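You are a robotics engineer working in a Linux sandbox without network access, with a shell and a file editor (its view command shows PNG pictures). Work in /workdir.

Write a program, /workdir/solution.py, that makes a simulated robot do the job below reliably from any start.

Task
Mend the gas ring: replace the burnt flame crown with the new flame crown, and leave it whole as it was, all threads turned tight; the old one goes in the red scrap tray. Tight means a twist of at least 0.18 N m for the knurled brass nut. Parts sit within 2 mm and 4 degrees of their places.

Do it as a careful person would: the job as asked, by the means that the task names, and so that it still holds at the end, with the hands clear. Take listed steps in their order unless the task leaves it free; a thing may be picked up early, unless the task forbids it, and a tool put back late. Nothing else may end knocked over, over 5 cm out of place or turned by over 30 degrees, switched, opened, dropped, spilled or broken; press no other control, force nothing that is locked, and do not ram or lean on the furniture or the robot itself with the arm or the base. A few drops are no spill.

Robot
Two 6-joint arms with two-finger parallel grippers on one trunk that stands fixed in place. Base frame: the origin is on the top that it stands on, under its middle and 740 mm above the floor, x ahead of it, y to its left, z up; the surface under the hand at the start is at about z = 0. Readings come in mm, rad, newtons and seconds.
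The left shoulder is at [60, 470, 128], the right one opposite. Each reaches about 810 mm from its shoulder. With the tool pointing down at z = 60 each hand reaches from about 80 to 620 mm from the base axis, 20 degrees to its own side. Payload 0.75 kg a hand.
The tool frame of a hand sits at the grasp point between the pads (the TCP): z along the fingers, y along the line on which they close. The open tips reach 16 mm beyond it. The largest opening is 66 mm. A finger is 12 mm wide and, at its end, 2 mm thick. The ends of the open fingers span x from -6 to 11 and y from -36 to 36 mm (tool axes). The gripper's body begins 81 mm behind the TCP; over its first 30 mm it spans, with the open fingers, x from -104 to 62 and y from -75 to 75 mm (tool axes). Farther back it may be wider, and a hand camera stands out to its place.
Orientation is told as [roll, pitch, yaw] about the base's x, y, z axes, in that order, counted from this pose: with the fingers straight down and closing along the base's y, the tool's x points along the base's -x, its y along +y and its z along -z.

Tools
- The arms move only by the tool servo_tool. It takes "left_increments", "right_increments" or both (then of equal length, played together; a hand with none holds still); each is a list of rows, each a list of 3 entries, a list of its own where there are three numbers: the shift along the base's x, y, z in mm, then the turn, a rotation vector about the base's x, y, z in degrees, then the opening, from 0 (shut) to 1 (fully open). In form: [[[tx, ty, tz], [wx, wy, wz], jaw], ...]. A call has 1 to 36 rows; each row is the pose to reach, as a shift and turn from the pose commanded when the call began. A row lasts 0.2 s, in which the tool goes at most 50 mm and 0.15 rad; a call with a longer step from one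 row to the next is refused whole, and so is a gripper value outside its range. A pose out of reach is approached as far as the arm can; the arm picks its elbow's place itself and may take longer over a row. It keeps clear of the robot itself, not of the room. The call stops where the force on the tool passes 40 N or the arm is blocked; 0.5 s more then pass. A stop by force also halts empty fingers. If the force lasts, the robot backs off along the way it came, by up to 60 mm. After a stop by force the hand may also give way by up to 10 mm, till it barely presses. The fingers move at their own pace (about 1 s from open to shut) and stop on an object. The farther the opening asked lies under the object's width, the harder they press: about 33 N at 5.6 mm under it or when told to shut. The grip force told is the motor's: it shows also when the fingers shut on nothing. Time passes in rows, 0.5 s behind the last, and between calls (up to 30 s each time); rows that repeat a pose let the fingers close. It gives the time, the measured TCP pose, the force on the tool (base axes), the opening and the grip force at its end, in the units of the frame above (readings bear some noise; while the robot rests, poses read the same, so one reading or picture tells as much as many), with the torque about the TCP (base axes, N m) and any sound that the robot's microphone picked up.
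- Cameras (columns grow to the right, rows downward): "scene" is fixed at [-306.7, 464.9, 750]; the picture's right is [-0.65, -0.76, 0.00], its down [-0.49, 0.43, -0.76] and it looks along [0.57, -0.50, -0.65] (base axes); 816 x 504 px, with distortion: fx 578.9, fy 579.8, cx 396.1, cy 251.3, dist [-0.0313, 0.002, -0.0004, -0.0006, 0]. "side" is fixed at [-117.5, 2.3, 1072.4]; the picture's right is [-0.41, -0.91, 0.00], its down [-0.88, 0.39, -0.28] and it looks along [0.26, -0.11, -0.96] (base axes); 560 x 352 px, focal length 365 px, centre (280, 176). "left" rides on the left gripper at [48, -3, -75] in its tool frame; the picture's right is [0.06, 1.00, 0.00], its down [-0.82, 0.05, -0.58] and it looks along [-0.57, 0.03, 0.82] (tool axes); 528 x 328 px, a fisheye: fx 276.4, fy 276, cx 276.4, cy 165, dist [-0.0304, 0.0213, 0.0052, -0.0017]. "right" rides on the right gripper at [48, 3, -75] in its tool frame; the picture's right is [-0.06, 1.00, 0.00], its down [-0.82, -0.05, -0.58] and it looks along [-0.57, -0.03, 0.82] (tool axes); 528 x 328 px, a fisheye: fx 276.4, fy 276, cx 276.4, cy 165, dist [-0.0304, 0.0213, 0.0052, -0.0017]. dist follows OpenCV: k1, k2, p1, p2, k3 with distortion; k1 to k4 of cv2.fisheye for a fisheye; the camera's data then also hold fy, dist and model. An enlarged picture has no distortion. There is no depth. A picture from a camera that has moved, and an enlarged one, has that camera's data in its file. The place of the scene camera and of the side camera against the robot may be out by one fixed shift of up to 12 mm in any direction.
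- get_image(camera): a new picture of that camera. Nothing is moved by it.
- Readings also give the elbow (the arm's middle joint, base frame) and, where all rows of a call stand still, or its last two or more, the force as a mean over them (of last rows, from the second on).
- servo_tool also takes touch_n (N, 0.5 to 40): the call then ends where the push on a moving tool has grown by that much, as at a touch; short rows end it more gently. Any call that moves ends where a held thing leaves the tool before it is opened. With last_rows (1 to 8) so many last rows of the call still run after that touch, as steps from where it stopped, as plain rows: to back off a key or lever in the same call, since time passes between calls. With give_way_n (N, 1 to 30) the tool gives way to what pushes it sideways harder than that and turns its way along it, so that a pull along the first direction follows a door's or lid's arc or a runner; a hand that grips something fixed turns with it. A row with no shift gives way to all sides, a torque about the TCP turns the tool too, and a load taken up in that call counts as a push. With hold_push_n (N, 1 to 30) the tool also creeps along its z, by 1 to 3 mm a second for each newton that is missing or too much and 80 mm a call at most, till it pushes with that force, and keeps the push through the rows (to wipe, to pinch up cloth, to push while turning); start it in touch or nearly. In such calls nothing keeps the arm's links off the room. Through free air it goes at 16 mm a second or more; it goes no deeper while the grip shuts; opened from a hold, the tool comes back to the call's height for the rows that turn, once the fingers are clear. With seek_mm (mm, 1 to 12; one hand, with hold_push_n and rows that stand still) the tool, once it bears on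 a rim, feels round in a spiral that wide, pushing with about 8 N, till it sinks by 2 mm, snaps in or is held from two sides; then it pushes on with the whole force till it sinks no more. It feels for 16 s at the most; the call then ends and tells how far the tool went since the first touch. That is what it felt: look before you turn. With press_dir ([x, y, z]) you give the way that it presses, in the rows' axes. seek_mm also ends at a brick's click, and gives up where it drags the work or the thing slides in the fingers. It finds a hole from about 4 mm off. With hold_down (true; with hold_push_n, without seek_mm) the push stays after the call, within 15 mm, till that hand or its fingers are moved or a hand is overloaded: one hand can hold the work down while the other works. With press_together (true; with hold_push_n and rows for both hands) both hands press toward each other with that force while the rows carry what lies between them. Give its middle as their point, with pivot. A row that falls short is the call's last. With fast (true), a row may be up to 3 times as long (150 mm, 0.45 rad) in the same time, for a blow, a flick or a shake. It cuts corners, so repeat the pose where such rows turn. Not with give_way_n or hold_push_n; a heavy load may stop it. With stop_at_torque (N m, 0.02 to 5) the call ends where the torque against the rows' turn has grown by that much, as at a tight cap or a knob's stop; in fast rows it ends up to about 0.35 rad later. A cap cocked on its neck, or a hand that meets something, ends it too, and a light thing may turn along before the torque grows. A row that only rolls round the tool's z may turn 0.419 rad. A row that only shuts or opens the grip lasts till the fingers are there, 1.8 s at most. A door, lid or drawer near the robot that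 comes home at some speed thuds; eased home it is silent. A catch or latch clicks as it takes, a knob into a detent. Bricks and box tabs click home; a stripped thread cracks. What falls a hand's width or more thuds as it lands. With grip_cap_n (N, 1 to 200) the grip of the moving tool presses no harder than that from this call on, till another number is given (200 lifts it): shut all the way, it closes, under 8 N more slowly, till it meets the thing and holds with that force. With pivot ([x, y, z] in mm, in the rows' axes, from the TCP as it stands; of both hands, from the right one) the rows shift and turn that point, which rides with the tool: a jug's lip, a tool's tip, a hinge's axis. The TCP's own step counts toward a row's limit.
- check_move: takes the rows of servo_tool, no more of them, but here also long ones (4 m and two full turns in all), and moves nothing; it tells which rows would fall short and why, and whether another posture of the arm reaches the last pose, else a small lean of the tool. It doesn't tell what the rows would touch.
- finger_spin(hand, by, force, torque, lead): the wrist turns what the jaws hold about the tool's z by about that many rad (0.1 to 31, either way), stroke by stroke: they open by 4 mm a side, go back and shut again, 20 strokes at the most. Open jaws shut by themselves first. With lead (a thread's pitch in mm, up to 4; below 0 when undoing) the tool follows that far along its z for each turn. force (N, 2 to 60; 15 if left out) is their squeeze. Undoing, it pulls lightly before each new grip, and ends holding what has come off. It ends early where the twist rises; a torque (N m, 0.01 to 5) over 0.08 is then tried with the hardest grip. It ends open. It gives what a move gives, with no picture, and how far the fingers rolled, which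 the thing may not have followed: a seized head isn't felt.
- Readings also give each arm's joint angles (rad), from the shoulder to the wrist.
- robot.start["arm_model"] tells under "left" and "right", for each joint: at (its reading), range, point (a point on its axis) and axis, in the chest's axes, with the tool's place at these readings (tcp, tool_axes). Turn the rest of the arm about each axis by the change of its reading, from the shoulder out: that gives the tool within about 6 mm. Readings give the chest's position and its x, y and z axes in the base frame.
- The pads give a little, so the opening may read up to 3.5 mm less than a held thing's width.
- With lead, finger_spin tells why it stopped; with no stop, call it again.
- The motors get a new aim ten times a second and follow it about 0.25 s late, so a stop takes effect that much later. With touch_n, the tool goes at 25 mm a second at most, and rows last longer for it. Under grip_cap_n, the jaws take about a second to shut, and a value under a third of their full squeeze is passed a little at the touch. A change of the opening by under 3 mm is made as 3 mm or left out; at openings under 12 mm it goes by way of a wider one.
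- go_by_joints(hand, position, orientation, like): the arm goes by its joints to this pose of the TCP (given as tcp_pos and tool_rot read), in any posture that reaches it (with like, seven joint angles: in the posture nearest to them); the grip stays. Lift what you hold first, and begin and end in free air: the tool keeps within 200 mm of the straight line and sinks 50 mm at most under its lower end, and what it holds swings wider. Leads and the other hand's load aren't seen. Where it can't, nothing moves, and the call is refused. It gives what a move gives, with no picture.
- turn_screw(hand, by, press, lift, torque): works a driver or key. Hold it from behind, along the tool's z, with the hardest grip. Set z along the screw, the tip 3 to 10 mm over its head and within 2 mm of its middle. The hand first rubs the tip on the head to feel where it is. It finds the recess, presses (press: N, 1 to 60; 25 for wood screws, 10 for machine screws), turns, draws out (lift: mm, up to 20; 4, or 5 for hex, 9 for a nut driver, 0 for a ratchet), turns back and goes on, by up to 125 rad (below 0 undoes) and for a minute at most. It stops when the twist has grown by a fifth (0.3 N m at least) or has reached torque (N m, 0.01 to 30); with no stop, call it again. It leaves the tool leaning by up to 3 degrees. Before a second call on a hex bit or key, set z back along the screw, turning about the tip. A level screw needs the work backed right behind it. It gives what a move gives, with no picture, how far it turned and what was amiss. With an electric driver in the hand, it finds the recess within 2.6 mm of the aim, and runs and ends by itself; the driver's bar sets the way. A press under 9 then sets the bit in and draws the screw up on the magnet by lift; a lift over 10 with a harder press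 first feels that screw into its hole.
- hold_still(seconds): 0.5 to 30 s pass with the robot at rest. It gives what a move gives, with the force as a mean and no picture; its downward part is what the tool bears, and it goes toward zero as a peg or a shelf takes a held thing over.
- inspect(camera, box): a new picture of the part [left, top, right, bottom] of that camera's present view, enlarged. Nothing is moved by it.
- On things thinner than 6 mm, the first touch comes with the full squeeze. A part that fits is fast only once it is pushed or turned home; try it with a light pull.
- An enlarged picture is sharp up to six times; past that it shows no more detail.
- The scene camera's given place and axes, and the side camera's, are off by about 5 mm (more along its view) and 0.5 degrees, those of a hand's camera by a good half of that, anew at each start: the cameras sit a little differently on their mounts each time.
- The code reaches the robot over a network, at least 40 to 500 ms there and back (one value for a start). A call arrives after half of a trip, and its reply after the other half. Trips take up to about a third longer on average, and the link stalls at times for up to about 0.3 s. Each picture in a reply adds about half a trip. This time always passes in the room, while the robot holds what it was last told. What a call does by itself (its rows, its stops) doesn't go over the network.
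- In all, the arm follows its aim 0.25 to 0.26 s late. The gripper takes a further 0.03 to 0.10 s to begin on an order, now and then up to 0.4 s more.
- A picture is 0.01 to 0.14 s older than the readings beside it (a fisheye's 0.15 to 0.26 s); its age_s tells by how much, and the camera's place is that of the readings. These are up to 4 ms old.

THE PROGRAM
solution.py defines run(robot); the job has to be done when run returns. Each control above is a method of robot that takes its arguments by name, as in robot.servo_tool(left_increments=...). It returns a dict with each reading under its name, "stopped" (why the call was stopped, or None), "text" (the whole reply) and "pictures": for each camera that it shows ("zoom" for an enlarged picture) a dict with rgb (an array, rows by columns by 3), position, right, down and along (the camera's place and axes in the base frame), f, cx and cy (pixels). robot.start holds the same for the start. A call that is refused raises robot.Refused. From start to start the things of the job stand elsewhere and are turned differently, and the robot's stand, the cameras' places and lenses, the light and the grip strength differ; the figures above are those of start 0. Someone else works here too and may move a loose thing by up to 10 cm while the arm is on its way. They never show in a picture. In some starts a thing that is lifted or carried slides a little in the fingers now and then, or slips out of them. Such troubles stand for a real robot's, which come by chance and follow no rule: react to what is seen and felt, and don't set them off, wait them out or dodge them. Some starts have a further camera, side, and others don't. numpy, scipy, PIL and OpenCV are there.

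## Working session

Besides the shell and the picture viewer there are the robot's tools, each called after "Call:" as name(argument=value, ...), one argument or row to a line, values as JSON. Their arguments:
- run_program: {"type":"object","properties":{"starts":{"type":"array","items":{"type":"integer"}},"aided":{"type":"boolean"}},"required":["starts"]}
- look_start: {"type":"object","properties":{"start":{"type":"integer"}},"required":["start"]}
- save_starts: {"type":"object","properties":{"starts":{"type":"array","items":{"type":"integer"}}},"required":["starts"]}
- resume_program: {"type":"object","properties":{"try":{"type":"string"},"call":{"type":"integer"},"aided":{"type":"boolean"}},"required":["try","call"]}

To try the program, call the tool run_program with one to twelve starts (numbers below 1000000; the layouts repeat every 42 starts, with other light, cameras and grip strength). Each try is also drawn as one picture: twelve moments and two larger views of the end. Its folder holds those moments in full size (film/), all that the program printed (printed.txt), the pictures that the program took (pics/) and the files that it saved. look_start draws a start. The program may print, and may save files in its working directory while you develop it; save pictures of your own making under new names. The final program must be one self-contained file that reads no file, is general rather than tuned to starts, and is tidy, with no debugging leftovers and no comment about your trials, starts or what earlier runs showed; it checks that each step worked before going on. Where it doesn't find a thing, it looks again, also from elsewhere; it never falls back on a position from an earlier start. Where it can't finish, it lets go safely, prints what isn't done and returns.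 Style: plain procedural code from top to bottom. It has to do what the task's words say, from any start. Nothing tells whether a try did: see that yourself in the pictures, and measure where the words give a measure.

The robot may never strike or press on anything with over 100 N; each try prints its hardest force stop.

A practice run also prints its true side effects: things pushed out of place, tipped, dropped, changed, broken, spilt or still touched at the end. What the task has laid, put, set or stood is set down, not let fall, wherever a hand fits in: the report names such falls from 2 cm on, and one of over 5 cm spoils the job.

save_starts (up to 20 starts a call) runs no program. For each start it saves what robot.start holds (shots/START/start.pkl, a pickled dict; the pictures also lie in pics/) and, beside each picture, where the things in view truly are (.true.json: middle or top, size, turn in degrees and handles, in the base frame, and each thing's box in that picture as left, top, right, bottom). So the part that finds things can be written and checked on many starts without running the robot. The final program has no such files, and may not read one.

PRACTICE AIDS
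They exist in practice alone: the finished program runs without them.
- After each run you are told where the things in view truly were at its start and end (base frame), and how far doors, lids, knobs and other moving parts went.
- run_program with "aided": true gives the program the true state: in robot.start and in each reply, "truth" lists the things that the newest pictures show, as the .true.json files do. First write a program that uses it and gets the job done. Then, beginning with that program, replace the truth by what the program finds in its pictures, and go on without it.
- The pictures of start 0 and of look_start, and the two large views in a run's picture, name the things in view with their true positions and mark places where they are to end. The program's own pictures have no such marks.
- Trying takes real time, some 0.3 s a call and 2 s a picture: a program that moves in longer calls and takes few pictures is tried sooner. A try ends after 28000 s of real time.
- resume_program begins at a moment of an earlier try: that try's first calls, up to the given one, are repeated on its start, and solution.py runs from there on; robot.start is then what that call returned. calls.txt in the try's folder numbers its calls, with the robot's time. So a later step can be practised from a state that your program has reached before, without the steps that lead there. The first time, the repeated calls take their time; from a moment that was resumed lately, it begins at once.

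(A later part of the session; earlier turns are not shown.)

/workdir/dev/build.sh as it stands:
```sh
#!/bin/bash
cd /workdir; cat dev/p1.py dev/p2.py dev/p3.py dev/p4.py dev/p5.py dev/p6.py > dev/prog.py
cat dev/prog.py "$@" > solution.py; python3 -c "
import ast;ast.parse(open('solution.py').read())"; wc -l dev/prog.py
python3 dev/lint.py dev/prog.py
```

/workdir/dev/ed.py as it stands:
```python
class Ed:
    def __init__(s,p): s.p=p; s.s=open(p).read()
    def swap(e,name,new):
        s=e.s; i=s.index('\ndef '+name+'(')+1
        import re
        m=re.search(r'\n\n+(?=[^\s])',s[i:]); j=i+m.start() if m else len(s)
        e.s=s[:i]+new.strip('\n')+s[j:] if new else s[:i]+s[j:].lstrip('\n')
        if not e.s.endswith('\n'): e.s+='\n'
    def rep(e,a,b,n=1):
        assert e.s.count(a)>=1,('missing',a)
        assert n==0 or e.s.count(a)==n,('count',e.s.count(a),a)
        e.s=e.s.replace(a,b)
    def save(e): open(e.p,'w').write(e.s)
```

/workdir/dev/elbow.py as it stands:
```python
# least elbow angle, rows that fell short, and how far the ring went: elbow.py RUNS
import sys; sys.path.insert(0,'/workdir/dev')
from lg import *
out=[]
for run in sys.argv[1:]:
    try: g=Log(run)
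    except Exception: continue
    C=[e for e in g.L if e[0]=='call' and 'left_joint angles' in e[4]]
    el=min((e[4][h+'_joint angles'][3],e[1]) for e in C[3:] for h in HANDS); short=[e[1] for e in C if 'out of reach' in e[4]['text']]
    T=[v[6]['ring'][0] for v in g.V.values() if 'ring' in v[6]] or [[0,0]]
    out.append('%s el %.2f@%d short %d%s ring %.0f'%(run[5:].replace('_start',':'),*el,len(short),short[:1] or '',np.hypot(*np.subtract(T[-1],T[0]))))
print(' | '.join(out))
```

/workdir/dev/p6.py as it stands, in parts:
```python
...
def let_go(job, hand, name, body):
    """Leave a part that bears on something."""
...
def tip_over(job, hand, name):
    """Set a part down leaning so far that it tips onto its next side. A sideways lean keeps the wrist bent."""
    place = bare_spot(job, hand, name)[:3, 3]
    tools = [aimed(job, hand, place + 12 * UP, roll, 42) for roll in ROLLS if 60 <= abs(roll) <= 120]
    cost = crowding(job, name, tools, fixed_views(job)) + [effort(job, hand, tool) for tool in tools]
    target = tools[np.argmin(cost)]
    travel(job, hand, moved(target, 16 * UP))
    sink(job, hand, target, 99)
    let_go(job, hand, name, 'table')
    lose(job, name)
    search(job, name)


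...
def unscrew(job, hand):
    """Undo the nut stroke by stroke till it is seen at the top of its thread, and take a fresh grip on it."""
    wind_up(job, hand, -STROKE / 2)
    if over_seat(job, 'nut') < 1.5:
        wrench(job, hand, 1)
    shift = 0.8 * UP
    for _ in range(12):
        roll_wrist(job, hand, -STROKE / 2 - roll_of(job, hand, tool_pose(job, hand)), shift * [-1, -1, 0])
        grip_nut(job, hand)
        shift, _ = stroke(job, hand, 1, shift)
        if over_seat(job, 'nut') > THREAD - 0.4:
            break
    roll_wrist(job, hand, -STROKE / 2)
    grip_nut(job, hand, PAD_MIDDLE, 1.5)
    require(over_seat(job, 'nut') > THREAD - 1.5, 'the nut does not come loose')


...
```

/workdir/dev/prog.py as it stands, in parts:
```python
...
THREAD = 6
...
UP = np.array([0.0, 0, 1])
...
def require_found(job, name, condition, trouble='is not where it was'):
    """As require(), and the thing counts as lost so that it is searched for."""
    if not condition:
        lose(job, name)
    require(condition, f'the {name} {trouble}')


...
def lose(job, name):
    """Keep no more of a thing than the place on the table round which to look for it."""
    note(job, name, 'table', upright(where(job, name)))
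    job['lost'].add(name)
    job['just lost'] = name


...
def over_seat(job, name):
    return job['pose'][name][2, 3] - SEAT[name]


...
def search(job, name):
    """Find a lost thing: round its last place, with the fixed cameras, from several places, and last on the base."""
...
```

```bash
cd /workdir; grep -n "TROUBLE" runs/056_start1041/trace.txt; awk '/ unscrew/{f=1} f' runs/056_start1041/trace.txt | grep -v " fit \|trim\|observe" | cut -c1-170 | head -90
```

```text
325: 213   TROUBLE stopped in row 13 (right hand): the held thing left the tool; the commanded pose is now the measured one
368: 246   TROUBLE stopped in row 11 (right hand): the held thing left the tool; the commanded pose is now the measured one
  74   unscrew  right
  75    settle [ 312.2 -232.3  135. ] 5 calls 1 left [-0.5  -1.    3.22  0.35 -0.21 -0.01] F [-0.1  0.3 -2.8]
  76    settle [292.9 -36.1 135. ] 5 calls 0 left [-3.34  1.24 -5.08 -0.35  0.75 -0.14] F [-2.2 -5.3 -1.2]
  78       part nut [ 0.01 -0.02 70.02] tilt 0.0 yaw 0.1 True ([295.0, -47.0], [69.0, 82.0], -129.0, 0)
  79    settle [293.1 -35.9 135. ] 5 calls 0 left [-1.6  -0.43 -0.14  0.22  0.24 -0.17] F [-2.8 -4.9 -0.9]
  81       part nut [ 0.02 -0.02 70.02] tilt 0.0 yaw -0.0 True ([295.0, -47.0], [69.0, 82.0], -129.0, 0)
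  83    settle [293. -36. 125.] 2 calls 2 left [ 0.76 -0.67 -0.56 -0.01 -0.18 -0.05] F [0.6 1.5 1. ]
  87    jaw 38 -> 37.7 0.0 shift [-0.3  -0.5   0.   -0.17  0.11  0.12]
  89    settle [292.  -37.7 106. ] 2 calls 2 left [ 0.01 -0.13  0.36  0.19  0.12  0.12] F [ 3.2  4.2 -0.2]
  89    wrench  right 1
  89     twist_steps  right 1.50 4
  93     = twist_steps [0.05,0.04,0.03,0.05]
  95        part nut [-0.01 -0.09 68.74] tilt 0.0 yaw -0.2 True ([295.0, -47.0], [69.0, 82.0], -129.0, 0)
  99     settle [291.8 -40.7  87.9] 0.9 calls 4 left [-0.08  0.81 -0.08  0.21  0.37 -0.35] F [-2.2 -2.1  0.1]
 100     jaw 0 -> 24.4 32.9 shift [ 0.1   0.1   0.    0.13  0.24 -0.24]
 100     twist_steps  right 2.50 13
 102         TRUE cap ([296.0, -47.0], [60.0, 69.0], -125.0, 0)
 102         TRUE nut ([295.0, -47.0], [69.0, 82.0], -126.0, 0)
 102         TRUE old crown ([296.0, -47.0], [46.0, 60.0], -125.0, 0)
 103         TRUE ring ([270.0, -79.0], [0.0, 81.0], -128.0, 0)
 103         TRUE cap ([295.0, -47.0], [60.0, 69.0], -126.0, 0)
 103         TRUE nut ([295.0, -47.0], [69.0, 82.0], -128.0, 0)
 103         TRUE old crown ([295.0, -47.0], [46.0, 60.0], -126.0, 0)
 113     = twist_steps [0.42,0.40,0.34,0.37,0.33,0.27,0.28,0.18,0.17,0.12,0.17,0.29,0.36]
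 114     jaw 38 -> 38.4 0.1 shift [-0.2  -0.5  -0.1  -0.17  0.    0.98]
 117     settle [293.1 -41.3  89.5] 1.5 calls 3 left [ 0.5  -0.6   0.7  -0.33 -0.13  0.02] F [ 1.1  4.2 -0.7]
 117    = wrench 0.34
 120       part nut [ 0.06 -0.18 69.11] tilt 0.0 yaw -0.4 True ([295.0, -47.0], [69.0, 82.0], -128.0, 0)
 124    settle [291.4 -39.4  88.3] 0.9 calls 4 left [-0.05 -0.19 -0.48  0.04  0.1  -0.05] F [-2.  -3.8  0.3]
 125       TRUE cap ([295.0, -48.0], [60.0, 69.0], -124.0, 0)
 125       TRUE nut ([295.0, -47.0], [69.0, 82.0], -121.0, 0)
 125       TRUE old crown ([295.0, -48.0], [46.0, 60.0], -125.0, 0)
 125    jaw 0 -> 24.8 33.0 shift [ 0.    0.1   0.1  -0.17  0.05  0.01]
 126       TRUE nut ([295.0, -47.0], [70.0, 83.0], 167.0, 0)
 127    jaw 38 -> 38.2 0.0 shift [ 1.3   1.3   0.1   0.33 -0.4   0.06]
 130       part nut [-0.01 -0.11 69.42] tilt 0.0 yaw 0.2 True ([295.0, -47.0], [70.0, 83.0], 167.0, 0)
 133       TRUE cap ([295.0, -48.0], [60.0, 69.0], -125.0, 0)
 134    settle [291.2 -39.3  88.6] 0.9 calls 4 left [-0.15 -0.1  -1.26 -0.29  0.75  0.19] F [ 3.3  5.7 -0.3]
 135    jaw 0 -> 24.4 32.1 shift [-0.4  -0.8   0.   -0.12  0.16 -0.11]
 136       TRUE ring ([269.0, -80.0], [0.0, 81.0], -129.0, 0)
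 136       TRUE cap ([294.0, -49.0], [60.0, 69.0], -125.0, 0)
 136       TRUE nut ([294.0, -48.0], [71.0, 84.0], 106.0, 0)
 136       TRUE old crown ([294.0, -49.0], [46.0, 60.0], -125.0, 0)
 137    jaw 38 -> 38.4 0.1 shift [ 1.1   1.4   0.4   0.46 -0.39  0.4 ]
 140       part nut [ 0.07 -0.15 70.28] tilt 0.0 yaw 0.3 True ([294.0, -48.0], [71.0, 84.0], 106.0, 0)
 143    settle [290.6 -40.5  89.5] 0.9 calls 3 left [-0.35 -0.66 -1.5  -0.27  0.99  0.44] F [0.3 1.8 0.6]
 144    jaw 0 -> 24.2 32.6 shift [-0.2  -0.2   0.   -0.11 -0.    0.12]
 145       TRUE nut ([294.0, -48.0], [71.0, 84.0], 46.0, 0)
 146    jaw 38 -> 38.2 0.1 shift [ 0.4  -0.3   0.1  -0.02 -0.15  0.4 ]
 149       part nut [ 0.05 -0.14 71.09] tilt 0.0 yaw 0.3 True ([294.0, -48.0], [71.0, 84.0], 46.0, 0)
 152    settle [290.7 -40.7  90.3] 0.9 calls 3 left [-0.43 -0.16 -1.44  0.23  0.82  0.15] F [-0.3 -0.3  1.1]
 153    jaw 0 -> 24.4 32.9 shift [-0.3  -1.2  -1.5  -0.53  0.15 -0.15]
 154       TRUE nut ([294.0, -49.0], [72.0, 85.0], -14.0, 0)
 155    jaw 38 -> 38.4 0.2 shift [ 1.8   1.1  -0.2   0.47 -0.31  0.  ]
 158       part nut [ 0.06 -0.16 71.95] tilt 0.0 yaw 0.0 True ([294.0, -49.0], [72.0, 85.0], -14.0, 0)
 161    settle [290.8 -40.6  91.2] 0.9 calls 3 left [-0.24 -0.57  0.61  0.18  0.79  0.19] F [ 1.6  4.9 -1.7]
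 162    jaw 0 -> 24.2 33.2 shift [-0.6  -0.1   0.    0.    0.06  0.11]
 163       TRUE cap ([294.0, -50.0], [60.0, 69.0], -125.0, 0)
 163       TRUE nut ([294.0, -49.0], [73.0, 86.0], -73.0, 0)
 164    jaw 38 -> 38.2 0.1 shift [ 3.7  -2.2   0.5  -0.16 -0.24 -0.  ]
 167       part nut [-0.04 -0.11 73.07] tilt 0.0 yaw -0.3 True ([294.0, -49.0], [73.0, 86.0], -73.0, 0)
 168    settle [290.4 -40.9  92.3] 0.9 calls 1 left [ 0.19  0.87  0.49 -0.26 -0.25  0.69] F [ 1.   1.8 -0.4]
 169       TRUE nut ([294.0, -49.0], [73.0, 86.0], -74.0, 0)
 169    jaw 0 -> 24.4 32.7 shift [ 0.5   0.    0.1   0.   -0.11 -0.  ]
 170       TRUE ring ([268.0, -82.0], [0.0, 81.0], -129.0, 0)
 170       TRUE cap ([293.0, -51.0], [60.0, 69.0], -125.0, 0)
 170       TRUE nut ([293.0, -51.0], [74.0, 87.0], -134.0, 0)
 170       TRUE old crown ([293.0, -51.0], [46.0, 60.0], -125.0, 0)
 171    jaw 38 -> 38.4 0.1 shift [ 1.7   1.4   0.4   0.45 -0.4   0.11]
 174       part nut [ 0.01 -0.12 73.66] tilt 0.0 yaw -0.2 True ([293.0, -51.0], [74.0, 87.0], -134.0, 0)
 175    settle [289.5 -43.   92.9] 0.9 calls 1 left [ 0.14 -0.68  0.81 -0.28 -0.44 -0.04] F [ 2.7  5.2 -1.1]
 176    jaw 0 -> 24.4 33.3 shift [ 0.1  -0.6  -0.3  -0.13  0.11 -0.22]
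 177       TRUE ring ([267.0, -84.0], [0.0, 81.0], -128.0, 0)
 177       TRUE cap ([292.0, -53.0], [60.0, 69.0], -124.0, 0)
 177       TRUE nut ([292.0, -52.0], [75.0, 88.0], 166.0, 0)
 177       TRUE old crown ([292.0, -53.0], [46.0, 60.0], -125.0, 0)
 178    jaw 38 -> 38.4 0.0 shift [ 1.5   1.    0.6   0.37 -0.38 -0.  ]
 181       part nut [-0.03 -0.08 74.56] tilt 0.0 yaw -0.4 True ([292.0, -52.0], [75.0, 88.0], 166.0, 0)
 182    settle [288.3 -44.3  93.8] 0.9 calls 1 left [ 0.08 -0.51  0.25  0.02 -0.5   0.  ] F [ 1.5  3.6 -0.4]
 183    jaw 0 -> 24.2 32.9 shift [ 0.3  -0.1   0.1  -0.   -0.   -0.11]
 184       TRUE cap ([291.0, -53.0], [60.0, 69.0], -124.0, 0)
 184       TRUE nut ([292.0, -52.0], [79.0, 92.0], 106.0, 1)
 184       TRUE old crown ([291.0, -53.0], [46.0, 60.0], -124.0, 0)
 185       TRUE nut ([292.0, -53.0], [75.0, 88.0], 109.0, 0)
 185    jaw 38 -> 38.2 0.1 shift [ 1.1  -0.5   0.2  -0.08 -0.25  0.46]
 188       part nut [-0.08 -0.01 74.5 ] tilt 0.0 yaw -0.1 True ([292.0, -53.0], [75.0, 88.0], 109.0, 0)
 192    settle [288.1 -44.9  93.7] 0.9 calls 4 left [-0.14  0.27 -1.01  0.49 -0.57 -0.03] F [-0.2 -1.9  0.7]
 193       TRUE nut ([291.0, -53.0], [75.0, 88.0], 107.0, 0)
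 193    jaw 0 -> 24.4 32.8 shift [-0.3  -1.5  -1.6  -0.69  0.15  0.14]
 194       TRUE nut ([292.0, -53.0], [75.0, 89.0], 47.0, 2)
```

```bash
cd /workdir; grep -n "^THREAD\|^SEAT" dev/p?.py; awk '$1>=194 && $1<=300' runs/056_start1041/trace.txt | grep -v " fit \|trim\|observe\|TRUE cap\|TRUE old" | cut -c1-150 | head -70; python3 dev/elbow.py runs/056_* | tr '|' '\n'
```

```text
dev/p2.py:54:SEAT = {'old crown': 46, 'new crown': 46, 'cap': 60, 'nut': 69, 'support': 56}
dev/p2.py:61:THREAD = 6
 194       TRUE nut ([292.0, -53.0], [75.0, 89.0], 47.0, 2)
 195       TRUE nut ([291.0, -53.0], [75.0, 88.0], 47.0, 0)
 195    jaw 38 -> 38.4 0.0 shift [ 4.1   0.6  -0.1   0.46 -0.59 -0.  ]
 198       part nut [ 0.02 -0.15 74.49] tilt 0.0 yaw -0.3 True ([291.0, -53.0], [75.0, 88.0], 47.0, 0)
 201    settle [288.1 -45.2  93.7] 0.9 calls 3 left [-0.35  0.54 -0.22  0.05  0.22 -0.05] F [ 2.5  5.3 -0.4]
 202       TRUE nut ([292.0, -53.0], [75.0, 88.0], 47.0, 0)
 202    jaw 0 -> 24.4 32.8 shift [-0.1   0.   -0.4   0.06 -0.06 -0.  ]
 203       TRUE nut ([293.0, -52.0], [80.0, 93.0], -13.0, 1)
 204       TRUE nut ([291.0, -53.0], [75.0, 88.0], -13.0, 0)
 204    jaw 38 -> 38.4 0.1 shift [ 3.6  -0.8   0.2  -0.04 -0.56 -0.12]
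 207       part nut [-0.   -0.11 74.91] tilt 0.0 yaw 0.1 True ([291.0, -53.0], [75.0, 88.0], -13.0, 0)
 211    settle [288.  -45.   94.1] 0.9 calls 4 left [ 0.24  0.74  1.06  0.29 -0.07  0.24] F [-0.4 -2.2  0. ]
 212       TRUE nut ([291.0, -53.0], [75.0, 88.0], -14.0, 0)
 212    jaw 0 -> 24.4 33.7 shift [ 0.2  0.   0.   0.   0.  -0. ]
 213       TRUE ring ([268.0, -81.0], [0.0, 81.0], -127.0, 0)
 213       TRUE nut ([292.0, -49.0], [75.0, 88.0], -19.0, 0)
 213    STOPPED servo_tool stopped in row 13 (right hand): the held thing left the tool; the commanded pose is now the measured one
 213   TROUBLE stopped in row 13 (right hand): the held thing left the tool; the commanded pose is now the measured one
 213  back_off 
 214   jaw 76.0 -> 66.0 0.0 shift [0. 0. 0. 0. 0. 0.]
 216   jaw 66 -> 66.0 0.0 shift [0. 0. 0. 0. 0. 0.]
 217      TRUE nut ([292.0, -49.0], [75.0, 88.0], -11.0, 0)
 217   jaw 10.0 -> 9.9 0.1 shift [ 0.9 -0.4  0.1  0.   0.  -0. ]
 219   jaw 66 -> 65.8 0.0 shift [ 0.2   0.    0.8   0.09 -0.14  0.  ]
 219  bring  nut table
 219   unscrew  right
 222    settle [289.  -43.2 135. ] 5 calls 2 left [-0.11  0.11 -0.85  0.01 -0.19  0.25] F [ 2.4  3.8 -0.8]
 224       part nut [ 0.03 -0.05 75.68] tilt 0.0 yaw 0.1 True ([292.0, -49.0], [75.0, 88.0], -11.0, 0)
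 226    settle [289.7 -37.2 135. ] 5 calls 1 left [-1.24 -0.73 -3.77 -1.59  0.01  0.48] F [-1.  -2.   0.7]
 228       part nut [ 0.03 -0.04 75.93] tilt 0.0 yaw 0.0 True ([292.0, -49.0], [75.0, 88.0], -11.0, 0)
 229    settle [289.7 -37.5 125. ] 2 calls 1 left [-1.23 -1.52 -1.83 -0.24  0.29 -0.13] F [0.2 0.2 1.9]
 233    jaw 38 -> 37.7 0.1 shift [-0.2  -0.5   0.   -0.07  0.11 -0.12]
 235    settle [288.7 -39.3 111.9] 2 calls 2 left [-0.86 -0.19  0.3   0.04  0.09  0.26] F [ 2.1  4.6 -0.9]
 238       part nut [-0.03 -0.06 75.24] tilt 0.0 yaw -0.2 True ([292.0, -49.0], [75.0, 88.0], -11.0, 0)
 244    settle [288.2 -40.1  94.4] 0.9 calls 6 left [-0.47 -0.02  1.5   0.37  0.28 -0.19] F [ 0.9  0.2 -0.2]
 245       TRUE nut ([292.0, -49.0], [75.0, 88.0], -12.0, 0)
 245    jaw 0 -> 24.4 33.0 shift [-0.4  -0.9  -0.1  -0.18  0.11 -0.05]
 246       TRUE ring ([271.0, -71.0], [0.0, 81.0], -125.0, 0)
 246       TRUE nut ([294.0, -38.0], [75.0, 88.0], -17.0, 0)
 246    STOPPED servo_tool stopped in row 11 (right hand): the held thing left the tool; the commanded pose is now the measured one
 246   TROUBLE stopped in row 11 (right hand): the held thing left the tool; the commanded pose is now the measured one
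 246  back_off 
 247   jaw 76.0 -> 66.0 0.0 shift [0. 0. 0. 0. 0. 0.]
 249   jaw 66 -> 66.0 0.1 shift [0. 0. 0. 0. 0. 0.]
 250      TRUE nut ([294.0, -37.0], [75.0, 88.0], -1.0, 0)
 250   jaw 10.0 -> 9.9 0.0 shift [-0.6  -0.7   0.1  -0.08  0.4  -0.08]
 251      TRUE nut ([293.0, -37.0], [75.0, 88.0], -1.0, 0)
 252   jaw 66 -> 66.0 0.0 shift [ 0.3   0.1   1.2   0.04 -0.04  0.  ]
 252  bring  nut table
 252   unscrew  right
 255    settle [289.2 -38.4 135. ] 5 calls 2 left [-0.13 -0.55 -0.24 -0.41  0.14  0.22] F [2.3 4.5 0.4]
 257       part nut [ 0.01 -0.11 75.75] tilt 0.0 yaw -0.2 True ([293.0, -37.0], [75.0, 88.0], -1.0, 0)
 259    settle [291.6 -25.9 135. ] 5 calls 1 left [-0.17  0.08 -0.19 -1.21 -0.39  0.24] F [-1.5 -4.9 -0.8]
 261       part nut [ 0.01 -0.19 76.21] tilt 0.0 yaw 0.1 True ([293.0, -37.0], [75.0, 88.0], -1.0, 0)
 263    settle [291.1 -26.3 125. ] 2 calls 2 left [ 0.78 -0.19  1.16  0.3  -0.91 -0.21] F [-2.4 -2.1  0.2]
 267    jaw 38 -> 38.0 0.1 shift [ 0.    0.2  -0.5  -0.   -0.12 -0.17]
 270    settle [290.2 -28.1 112.2] 2 calls 3 left [-0.65 -0.67 -1.82 -0.55  0.49  0.18] F [ 1.2  2.6 -0.9]
 273       part nut [ 0.03 -0.13 74.67] tilt 0.0 yaw 0.1 True ([293.0, -37.0], [75.0, 88.0], -1.0, 0)
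 280    settle [289.7 -29.3  93.9] 0.9 calls 7 left [ 0.7   0.23  0.68  0.09 -0.03 -0.04] F [ 1.1  4.8 -1.1]
 281       TRUE nut ([294.0, -38.0], [75.0, 88.0], -1.0, 0)
 281    jaw 0 -> 24.8 33.2 shift [ 0.8  -0.7   0.4  -0.05 -0.12 -0.11]
 282       TRUE nut ([294.0, -37.0], [76.0, 89.0], -61.0, 0)
 283       TRUE nut ([294.0, -37.0], [75.0, 88.0], -61.0, 0)
 283    jaw 38 -> 38.0 0.1 shift [ 0.   -0.1   0.3   0.06 -0.1   0.06]
 286       part nut [ 0.03 -0.23 75.35] tilt 0.0 yaw -0.1 True ([294.0, -37.0], [75.0, 88.0], -61.0, 0)
 289    settle [291.5 -26.1  92.8] 0.9 calls 3 left [ 0.25 -0.4   0.92 -0.   -0.5   0.49] F [-2.6 -4.7  0. ]
 290       TRUE nut ([294.0, -38.0], [75.0, 88.0], -60.0, 0)
 290    jaw 0 -> 24.8 33.2 shift [ 0.4  -0.2   0.1  -0.23  0.06  0.01]
 290   lift  right nut
 291       TRUE nut ([294.0, -38.0], [77.0, 90.0], -60.0, 0)
056:1020 el 0.93@312 short 0 ring 1 
 056:1027 el 0.92@16 short 0 ring 1 
 056:1033 el 1.07@300 short 0 ring 2 
 056:1036 el 0.81@14 short 1[294] ring 1 
 056:1038 el 0.95@47 short 0 ring 11 
 056:1041 el 0.98@505 short 0 ring 6 
 056:1042 el 0.70@341 short 0 ring 6 
 056:184 el 0.67@1070 short 0 ring 3 
 056:210 el 0.76@20 short 0 ring 3 
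 056:211 el 0.97@364 short 0 ring 11
```

```bash
cd /workdir; python3 - <<'E'
import sys; sys.path.insert(0,'dev')
from ed import Ed
e=Ed('dev/p6.py')
e.rep("""    let_go(job, hand, name, 'table')
    lose(job, name)
    search(job, name)
""","""    let_go(job, hand, name, 'table')
    require_found(job, name, False, 'was overturned, and has been tipped onto its next side')
""")
e.rep("""    shift = 0.8 * UP
    for _ in range(12):""","""    shift, heights = 0.8 * UP, [0]
    for _ in range(12):""")
e.rep("""        if over_seat(job, 'nut') > THREAD - 0.4:
            break
""","""        heights.append(over_seat(job, 'nut'))
        if heights[-1] > THREAD - 0.4 or min(heights[-2:]) > THREAD - 0.9:
            break
""")
e.save()
E
cat dev/elbow.py | head -30; awk '$1>=288 && $1<=302' runs/056_start1036/trace.txt | grep -v " fit \|trim" | cut -c1-170; grep -h "= wrench" runs/056_*/trace.txt | awk '{printf "%s ", $4}'; echo; for r in runs/056_*; do echo -n "$(grep -c '  sink ' $r/trace.txt) "; done
```

```text
# least elbow angle, rows that fell short, and how far the ring went: elbow.py RUNS
import sys; sys.path.insert(0,'/workdir/dev')
from lg import *
out=[]
for run in sys.argv[1:]:
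    try: g=Log(run)
    except Exception: continue
    C=[e for e in g.L if e[0]=='call' and 'left_joint angles' in e[4]]
    el=min((e[4][h+'_joint angles'][3],e[1]) for e in C[3:] for h in HANDS); short=[e[1] for e in C if 'out of reach' in e[4]['text']]
    T=[v[6]['ring'][0] for v in g.V.values() if 'ring' in v[6]] or [[0,0]]
    out.append('%s el %.2f@%d short %d%s ring %.0f'%(run[5:].replace('_start',':'),*el,len(short),short[:1] or '',np.hypot(*np.subtract(T[-1],T[0]))))
print(' | '.join(out))
 288       TRUE old crown ([226.0, -381.0], [15.0, 29.0], -41.0, 0)
 288    settle [ 226.9 -387.7   42.2] 3 calls 1 left [-0.17 -2.27 -0.05  0.21  0.26 -0.21] F [1.3 0.2 0.6]
 288    sink  right [ 226.9 -387.7   28.2] 99
 289        TRUE old crown ([227.0, -381.0], [12.0, 27.0], -40.0, 0)
 290        TRUE old crown ([226.0, -382.0], [9.0, 23.0], -40.0, 0)
 291        TRUE old crown ([226.0, -382.0], [6.0, 21.0], -40.0, 0)
 292        TRUE old crown ([226.0, -383.0], [4.0, 18.0], -40.0, 0)
 293        TRUE old crown ([226.0, -383.0], [4.0, 18.0], -41.0, 0)
 295    = sink 2.75
 295    let_go  right old crown tray
 296        TRUE old crown ([222.0, -383.0], [4.0, 19.0], -40.0, 1)
 297        TRUE old crown ([222.0, -383.0], [4.0, 18.0], -40.0, 0)
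 297     jaw 70 -> 65.5 0.1 shift [-0.1  -0.5   0.3  -0.23  0.09 -0.35]
 298     settle [ 222.8 -387.4   67.1] 4 calls 1 left [ 1.5   0.5   1.5  -0.22 -0.16 -0.19] F [-0.6  1.1 -2.1]
 299     jaw 66 -> 65.5 0.1 shift [ 0.2   0.    0.2  -0.11 -0.01  0.  ]
 299   observe  right old crown
 301      part old crown [-6.93 -0.93  4.1 ] tilt 0.1 yaw 15.8 False ([222.0, -383.0], [4.0, 18.0], -40.0, 0)
 301  bring  new crown base
 301   reach_round  left new crown base
 301    park  right
 302     settle [ 221.5 -387.9  135. ] 5 calls 1 left [-1.4   0.    0.72 -0.11 -0.16  0.44] F [-0.4 -0.5 -2.6]
0.30 0.34 0.37 0.36 0.36 0.38 0.37 0.37 0.34 0.38 0.40 0.09 0.08 0.37 0.35 0.37 0.26 0.38 0.36 0.36 0.34 0.07 0.07 0.07 0.08 0.17 0.38 0.36 0.31 0.42 0.38 0.36 0.30 0.43 0.34 0.37 0.22 0.42 0.39 0.38 0.35 0.37 0.39 0.40 
8 8 8 8 8 8 13 10 9 8 
```

```bash
cd /workdir; dev/build.sh; mkdir -p dev/old/v57; cp dev/p?.py solution.py dev/old/v57/; cat dev/p1.py dev/p2.py dev/p3.py
```

```text
1306 dev/prog.py
unused: ['run'] long lines: []
"""Replace the burnt flame crown of a gas ring.

The pan support, the nut and the cap are laid on the table and the burnt crown in the scrap tray. Then the new crown,
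the cap, the nut (turned tight) and the support go back on the casting, which is called the base here.

The arms are soft and their readings are off, so every grip and every placing is steered by sight: models of the
fingers and the parts are fitted to the edges in the hand camera's pictures. Each step is checked in the same way, and
tried again from wherever the part then is. Lengths are in mm and angles in degrees.
"""
import cv2
import numpy as np
from scipy.spatial import KDTree
from scipy.spatial.transform import Rotation

# ---------------------------------------------------------------- poses

def pose(position=(0, 0, 0), turn=(0, 0, 0)):
    """A 4 x 4 pose from a position (mm) and a rotation vector (degrees)."""
    result = np.eye(4)
    result[:3, :3] = Rotation.from_rotvec(turn, degrees=True).as_matrix()
    result[:3, 3] = position
    return result


def inv(frame):
    return np.linalg.inv(frame)


def carry(frame, points):
    """Points given in a frame, told in that frame's parent."""
    return np.asarray(points, float) @ frame[:3, :3].T + frame[:3, 3]


def gap(start, end):
    """Shift (mm) and turn (degrees) from one pose to another, in the parent's axes."""
    turn = Rotation.from_matrix(end[:3, :3] @ start[:3, :3].T).as_rotvec(degrees=True)
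    return np.r_[end[:3, 3] - start[:3, 3], turn]


def moved(frame, step):
    """The pose that lies one gap() away from frame."""
    result = pose(turn=step[3:] if len(step) > 3 else (0, 0, 0)) @ frame
    result[:3, 3] = frame[:3, 3] + step[:3]
    return result


def at_height(frame, height):
    return moved(frame, (0, 0, height - frame[2, 3]))


def yaw_of(frame):
    return np.degrees(np.arctan2(frame[1, 0], frame[0, 0]))


def tilt_of(frame):
    return np.degrees(np.arccos(np.clip(frame[2, 2], -1, 1)))


def upright(frame, height=0):
    """The level pose at a height straight under or over this one."""
    return pose((*frame[:2, 3], height), (0, 0, yaw_of(frame)))


def unit(vectors):
    return vectors / (np.linalg.norm(vectors, axis=-1, keepdims=True) + 1e-12)

# ---------------------------------------------------------------- shapes

TABLE, BLUE, IRON, BRASS, ENAMEL, STEEL, RED, FINGER, SOOT, RUST = range(10)
PAINT = np.array([[105, 120, 85], [70, 105, 130], [55, 48, 44], [165, 108, 30], [190, 162, 125],
                  [150, 135, 115], [180, 70, 60], [27, 32, 20], [24, 12, 6], [55, 35, 20]], np.float32)


def skin(rings, paint):
    """The surface through a closed run of closed rings of points: its quads and its sharp edges."""
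    a = np.asarray(rings, float)
    b, d = np.roll(a, -1, 1), np.roll(a, -1, 0)
    c = np.roll(b, -1, 0)
    area = np.cross(c - a, d - b)
    normal = unit(area) * np.sign(np.sum(area * a))
    edges = np.concatenate([np.stack([a, b, normal, np.roll(normal, 1, 0)], 2),
                            np.stack([a, d, normal, np.roll(normal, 1, 1)], 2)]).reshape(-1, 4, 3)
    edges = edges[(np.linalg.norm(np.cross(edges[:, 2], edges[:, 3]), axis=1) > 0.02)
                  & (np.linalg.norm(edges[:, 0] - edges[:, 1], axis=1) > 0.01)]
    real = np.linalg.norm(area, axis=2) > 1e-6
    return {'quads': np.stack([a, b, c, d], 2)[real], 'normals': normal[real],
            'paint': np.full(real.sum(), paint), 'edges': edges}


def lathe(profile, paint, sides=32, frame=np.eye(4)):
    """A turned part from its (radius, height) outline."""
    angle = np.arange(sides) * 2 * np.pi / sides
    return skin([carry(frame, np.c_[r * np.cos(angle), r * np.sin(angle), np.full(sides, z)])
                 for r, z in profile], paint)


def ribs(outline, width, paint, angles):
    """Upright plates with a (radius, height) outline, one at each angle round the axis."""
    outline = np.array(outline, float)
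    middle = np.broadcast_to(outline.mean(0), outline.shape)
    rings = [np.c_[ring[:, 0], np.full(len(ring), side * width / 2), ring[:, 1]]
             for ring, side in ((middle, -1), (outline, -1), (outline, 1), (middle, 1))]
    return joined(*[skin(carry(pose(turn=(0, 0, angle)), rings), paint) for angle in angles])


def joined(*shapes):
    return {key: np.concatenate([shape[key] for shape in shapes]) for key in shapes[0]}


def placed(shape, frame):
    spin = frame[:3, :3].T
    return {'quads': carry(frame, shape['quads']), 'normals': shape['normals'] @ spin, 'paint': shape['paint'],
            'edges': np.concatenate([carry(frame, shape['edges'][:, :2]), shape['edges'][:, 2:] @ spin], 1)}


def base_shape():
    """The casting, with its origin on the table under the stud and x along the gas pipe."""
    between, pipe = QUARTERS + 45, pose((0, 0, 26.6), (0, 90, 0))
    rim = [(66.2, 42), (81.5, 42), (83.3, 60.7), (81.9, 62.1), (77.5, 62.1), (76, 60), (76, 56), (66.2, 56)]
    return joined(
        lathe(rim, BLUE, 36),
        ribs([(26, 27.3), (76, 27.3), (76, 40.2), (26, 40.2)], 9.9, BLUE, between),
        ribs([(94.8, 0), (111.8, 0), (83.9, 49.7), (72.4, 49.7)], 17.4, BLUE, between),
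        lathe([(0, 20), (29.7, 20), (31.9, 36), (31.9, 46), (20.5, 46), (20.5, 51), (19, 54), (0, 54)], IRON),
        lathe([(0, 50), (3, 50), (3, 69), (0, 69)], IRON, 16),
        lathe([(0, 69), (3, 69), (3, 80), (2.1, 81), (0, 81)], STEEL, 16),
        lathe([(0, 20), (11.4, 20), (9.4, 90), (14.3, 112), (14.3, 122), (0, 122)], IRON, 16, pipe),
        lathe([(0, 122), (8, 122), (8, 148), (4, 148), (4, 166), (0, 166)], BRASS, 12, pipe),
        ribs([(136, 42), (140, 42), (140, 53), (136, 53)], 29, BRASS, [0]))


def support_shape():
    return joined(lathe([(66.2, 0), (75, 0), (75, 7.5), (74.5, 8), (66.7, 8), (66.2, 7.5)], IRON, 36),
                  ribs([(21.1, 28.4), (60.4, 22.2), (60.4, 38), (21.1, 38)], 5.7, IRON, QUARTERS),
                  ribs([(64.2, 8), (73.6, 8), (73.6, 34), (69.6, 38), (60.4, 38), (60.4, 22.2)], 5.7, IRON, QUARTERS))


def crown_shape(paint, tooth_paint):
    shape = joined(lathe([(21.6, 0), (28, 0), (28, 8.9), (21.6, 8.9)], paint),
                   ribs([(21.6, 8.9), (28, 8.9), (28, 14), (21.6, 14)], 4.3, paint, np.arange(24) * 15))
    shape['paint'][shape['quads'][..., 2].min(1) > 13] = tooth_paint
    return shape


def tray_shape():
    angle = np.radians(QUARTERS[:, None] + [0, 30, 60, 90]).ravel()
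    corners = np.repeat([(55, 40), (-55, 40), (-55, -40), (55, -40)], 4, 0)
    return skin([np.c_[scale * (corners + r * np.c_[np.cos(angle), np.sin(angle)]), np.full(16, z)]
                 for scale, r, z in ((0, 0, 0), (1, 10, 0), (1, 10, 25), (1, 7.7, 25), (1, 7.7, 4), (0, 0, 4))], RED)


def finger_shape(width):
    """Both fingers in the tool frame. Only the edges that reach the tips are kept for fitting."""
    sections = [(16, 2, 2, 1, 1), (16, -2.6, 7.5, -0.1, 1.5), (-25, -17.4, 15.5, 4.1, 20.1),
                (-25.1, -21, 21, 2, 42), (-60, -21, 21, 2, 42), (-60, 0, 0, 22, 22)]
    rings = np.array([[(x0, y0, z), (x1, y0, z), (x1, y1, z), (x0, y1, z)] for z, x0, x1, y0, y1 in sections])
    shape = joined(*[skin((rings + [0.4, width / 2, 0]) * [1, side, 1], FINGER) for side in (-1, 1)])
    shape['edges'] = shape['edges'][shape['edges'][:, :2, 2].max(1) > 0]
    return shape


QUARTERS = np.arange(4) * 90
SHAPE = {'base': base_shape(), 'old crown': crown_shape(SOOT, RUST), 'new crown': crown_shape(BRASS, BRASS),
         'cap': lathe([(3.6, 0), (30, 0), (30, 7.2), (28.2, 9), (3.6, 9)], ENAMEL),
         'nut': lathe([(3.3, 0), (12.5, 0), (12.4, 13), (3.3, 13)], BRASS),
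         'support': support_shape(), 'tray': tray_shape()}
SEAT = {'old crown': 46, 'new crown': 46, 'cap': 60, 'nut': 69, 'support': 56}
WIDTH = {'old crown': 56, 'new crown': 56, 'cap': 60, 'nut': 25.5, 'support': 5.7}
HEIGHT = {'base': 81, 'tray': 25, 'old crown': 14, 'new crown': 14, 'cap': 9, 'nut': 13, 'support': 38}
RADIUS = {'base': 112, 'tray': 78, 'old crown': 28, 'new crown': 28, 'cap': 30, 'nut': 13, 'support': 75}
COLOUR = {'base': BLUE, 'tray': RED, 'old crown': IRON, 'new crown': BRASS, 'cap': ENAMEL, 'nut': BRASS,
          'support': IRON}
REPEAT = {'base': 360, 'tray': 180, 'old crown': 15, 'new crown': 15, 'cap': 5, 'nut': 5, 'support': 90}
THREAD = 6

# ---------------------------------------------------------------- fitting shapes to pictures

def as_view(picture):
    """A picture with its camera: pose, focal lengths, centre, and the lens as a table of ideal and bent radii."""
    frame = pose(picture['position'])
    frame[:3, :3] = Rotation.from_matrix(np.c_[picture['right'], picture['down'], picture['along']]).as_matrix()
    fisheye = picture.get('model') == 'fisheye'
    ideal = np.tan(np.linspace(1e-6, 1.5, 500))
    bent = np.arctan(ideal) if fisheye else ideal
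    bent = bent * np.polyval(np.r_[1, picture.get('dist', [])[:4 if fisheye else 2]][::-1], bent ** 2)
    rgb = cv2.GaussianBlur(picture['rgb'].astype(np.float32), (0, 0), 0.7)
    return {'frame': frame, 'ideal': ideal, 'bent': bent, 'rgb': rgb, 'glare': max(0.92 * rgb[..., 0].max(), 180),
            'f': np.array([picture['f'], picture.get('fy', picture['f'])]),
            'centre': np.array([picture['cx'], picture['cy']]) - 0.5}


def project(view, points):
    local = carry(inv(view['frame']), points)
    flat = local[..., :2] / np.maximum(local[..., 2:], 1)
    radius = np.linalg.norm(flat, axis=-1, keepdims=True)
    return view['centre'] + view['f'] * flat * np.interp(radius, view['ideal'], view['bent'] / view['ideal'])


def rays(view, pixels):
    flat = (np.asarray(pixels, float) - view['centre']) / view['f']
    radius = np.linalg.norm(flat, axis=-1, keepdims=True)
    ahead = np.interp(radius, view['bent'], view['bent'] / view['ideal'])
    return unit(np.concatenate([flat, ahead], -1) @ view['frame'][:3, :3].T)


def sample(picture, pixels):
    return cv2.remap(picture, np.float32(pixels), None, cv2.INTER_LINEAR, borderMode=cv2.BORDER_REPLICATE)


def tint(rgb):
    """Brightness and two colour ratios, as logarithms: their differences don't depend on the light."""
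    r, g, b = np.moveaxis(np.log(rgb + 12), -1, 0)
    return np.stack([0.08 * (r + g + b), 1.3 * (r - g), g - b], -1)


def first_hits(view, scene, pixels):
    """Distance to, and paint of, what each pixel shows of the scene's (shape, pose) pairs."""
    eye = view['frame'][:3, 3]
    quads = np.concatenate([carry(frame, shape['quads']) for shape, frame in scene]) - eye
    normals = np.concatenate([shape['normals'] @ frame[:3, :3].T for shape, frame in scene])
    paint = np.concatenate([shape['paint'] for shape, _ in scene])
    offset = np.sum(normals * quads.mean(1), 1)
    front = offset < -1e-6
    quads, normals, paint, offset = quads[front], normals[front], paint[front], offset[front]
    walls = np.cross(quads, np.roll(quads, -1, 1))
    walls *= np.sign(np.sum(walls.sum(1) * quads.mean(1), 1))[:, None, None]
    sight = rays(view, pixels)
    inside = np.ones((len(quads), len(sight)), bool)
    for k in range(4):
        inside &= walls[:, k].astype(np.float32) @ sight.T.astype(np.float32) >= -1e-4
    face, ray = np.nonzero(inside)
    depth = offset[face] / np.minimum(np.sum(normals[face] * sight[ray], 1), -1e-9)
    order = np.argsort(-depth)
    distance, seen = np.full(len(sight), np.inf), np.full(len(sight), TABLE)
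    distance[ray[order]], seen[ray[order]] = depth[order], paint[face[order]]
    return distance, seen


def outline(view, shape, frame, others, spacing=6):
    """Visible edge points of a shape, with their normals in the picture and the paint on either side."""
    edges = shape['edges']
    toward = carry(inv(frame), view['frame'][:3, 3]) - edges[:, 0]
    front = np.sum(edges[:, 2:] * toward[:, None], 2) > 0
    crease = front.all(1) & (np.sum(edges[:, 2] * edges[:, 3], 1) < 0.3)
    edges = edges[(front[:, 0] != front[:, 1]) | crease]
    along = np.diff(project(view, carry(frame, edges[:, :2])), axis=1)[:, 0]
    run = np.r_[0, np.cumsum(np.minimum(np.linalg.norm(along, axis=1), 600))]
    index, share = np.divmod(np.interp(np.arange(1, run[-1], spacing), run, np.arange(len(run))), 1)
    index = index.astype(int)
    points = edges[index, 0] + share[:, None] * (edges[index, 1] - edges[index, 0])
    normals = unit(along[index])[:, ::-1] * [1, -1]
    pixels = project(view, carry(frame, points))
    keep = np.all((pixels > 4) & (pixels < np.array(view['rgb'].shape[1::-1]) - 5), 1)
    points, normals, pixels = points[keep], normals[keep], pixels[keep]
    probes = np.concatenate([pixels + k * normals for k in (0, -2, 2)])
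    distance, paint = (x.reshape(3, -1) for x in first_hits(view, [(shape, frame)] + others, probes))
    keep = distance[0] > np.linalg.norm(carry(frame, points) - view['frame'][:3, 3], axis=1) - 0.3
    if shape['paint'][0] != FINGER:
        keep &= np.all(paint != FINGER, 0)
    return points[keep], normals[keep], paint[1:, keep]


def edge_candidates(view, pixels, normals, paint, reach):
    """Places along each normal where the picture has an edge, and how well each suits the expected paint."""
    steps = np.arange(-reach - 3, reach + 4)
    lines = pixels[:, None] + steps[:, None] * normals[:, None]
    sideways = normals[:, None, ::-1] * [1, -1]
    colour = np.mean([sample(view['rgb'], lines + k * sideways) for k in (-1.5, 0, 1.5)], 0)
    slope = np.linalg.norm(colour[:, 3:-1] - colour[:, 1:-3], axis=2)
    before, here, after = slope[:, :-2], slope[:, 1:-1], slope[:, 2:]
    peak = (here > before) & (here >= after)
    places = steps[3:-3] + np.clip(0.5 * (after - before) / (2 * here - before - after + 1e-6), -0.5, 0.5)
    tints = tint(colour)
    change = tints[:, 5:-1] - tints[:, 1:-5]
    wanted = tint(PAINT[paint[1]]) - tint(PAINT[paint[0]])
    suits = np.einsum('nkc,nc->nk', change, wanted) / (np.sum(wanted ** 2, 1)[:, None] + 1e-9)
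    suits = np.clip(suits / 0.4 - 0.15, 0, 1) * np.clip(np.einsum('nkc,nc->nk', unit(change), unit(wanted)) / 0.7, 0, 1)
    glare, shiny = np.int8(colour[..., 0] > view['glare']), np.int8(paint == BRASS)
    suits[(glare[:, 5:-1] - glare[:, 1:-5]) * (shiny[1] - shiny[0])[:, None] > 0] = 1
    suits[paint[0] == paint[1]] = 0.35
    return places, peak * suits * np.clip((here - 2.5) / 6, 0, 1)


def fit(views, shape, guess, others, slack, reaches=(16, 7, 4), start=None):
    """Fit a shape's edges to the views. slack: how far (mm, degrees) each of the six axes may be off the guess.

    Returns the pose, the share of the outline that was found, and the number of outline points."""
    frame = guess if start is None else start
    slack = np.array(slack, float)
    for reach in reaches:
        found = []
        for view in views:
            points, normals, paint = outline(view, shape, frame, others)
            if len(points):
                pixels = project(view, carry(frame, points))
                slopes = [np.sum((project(view, carry(moved(frame, 0.01 * axis), points)) - pixels) * normals, 1) / 0.01
                          for axis in np.eye(6)]
                places, merit = edge_candidates(view, pixels, normals, paint, reach)
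                found.append((np.transpose(slopes), places, merit, paint[0] != paint[1]))
        if not found:
            return guess, 0.0, 0
        slopes, places, merit, telling = (np.concatenate(column) for column in zip(*found))
        step = np.zeros(6)
        for width in np.geomspace(reach / 2, max(reach / 8, 0.8), 12):
            weight = merit * np.exp(-0.5 * ((places - (slopes @ step)[:, None]) / width) ** 2)
            total = weight.sum(1) + 1e-9
            aim = (weight * places).sum(1) / total
            trust = total / (total + 0.3) / (1 + width) ** 2
            step = np.linalg.solve((slopes.T * trust) @ slopes + np.diag(slack ** -2),
                                   (slopes.T * trust) @ aim - gap(guess, frame) * slack ** -2)
        frame = moved(frame, step)
    return frame, float(np.sum(total[telling] > 0.25) / max(telling.sum(), 60)), int(telling.sum())


def on_plane(view, pixels, height):
    """Where the pixels' rays meet a level plane."""
    sight, eye = rays(view, pixels), view['frame'][:3, 3]
    return eye + sight * (height - eye[2]) / np.minimum(sight[..., 2:], -1e-3)


def sweep(view, shape, guess, radius, yaws):
    """Slide a shape's outline over the picture, up to radius and at these turns: (score, pose) where it suits."""
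    corners = carry(guess, shape['quads']).reshape(-1, 3)
    height = np.percentile(corners[:, 2], 60)
    size = np.linalg.norm(corners[:, :2] - guess[:2, 3], axis=1).max()
    cell = max(size / 60, radius / 110, 0.7)
    span = int(radius / cell)
    half = span + int(2 * size / cell)
    ticks = np.arange(-half, half + 1) * cell
    plane = np.dstack([*np.meshgrid(ticks + guess[0, 3], ticks + guess[1, 3]), np.full((len(ticks),) * 2, height)])
    level = sample(view['rgb'], project(view, plane))
    slopes = np.dstack(np.gradient(cv2.GaussianBlur(tint(level), (0, 0), 1.2), axis=(1, 0)))
    best = []
    for yaw in yaws:
        frame = guess @ pose(turn=(0, 0, yaw))
        points, normals, paint = outline(view, shape, frame, [], 3)
        pixels = project(view, carry(frame, points))
        places = on_plane(view, pixels, height)
        across = unit(on_plane(view, pixels + normals[:, ::-1] * [1, -1], height) - places)[:, 1::-1] * [1, -1]
        cells = np.rint((places[:, :2] - guess[:2, 3]) / cell).astype(int) + half - span
        wanted = tint(PAINT[paint[1]]) - tint(PAINT[paint[0]])
        usable = np.flatnonzero((paint[0] != paint[1]) & np.all((cells >= 0) & (cells <= 2 * (half - span)), 1))
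        score = np.zeros((2 * span + 1,) * 2, np.float32)
        usable = usable[::len(usable) // 200 + 1]
        for k in usable:
            kernel = np.outer(across[k], wanted[k]).ravel() * 6 / (wanted[k] @ wanted[k])
            window = slopes[cells[k, 1]:cells[k, 1] + len(score), cells[k, 0]:cells[k, 0] + len(score)]
            score += np.clip(cv2.transform(window, kernel[None]), -0.3, 1) / len(usable)
        rows, columns = np.nonzero((score >= cv2.dilate(score, np.ones((7, 7)))) & (score > 0.6 * score.max()))
        best += [(value, moved(frame, ((c - span) * cell, (r - span) * cell, 0)))
                 for value, r, c in sorted(zip(score[rows, columns], rows, columns))[-3:]]
    return best


def likeliest(scored, count, apart=0):
    """The best few of the (score, pose) pairs that lie so many mm apart."""
    frames = []
    for _, frame in sorted(scored, key=lambda pair: -pair[0]):
        if all(np.linalg.norm(gap(frame, other)[:3]) >= apart for other in frames):
            frames.append(frame)
    return frames[:count]
```

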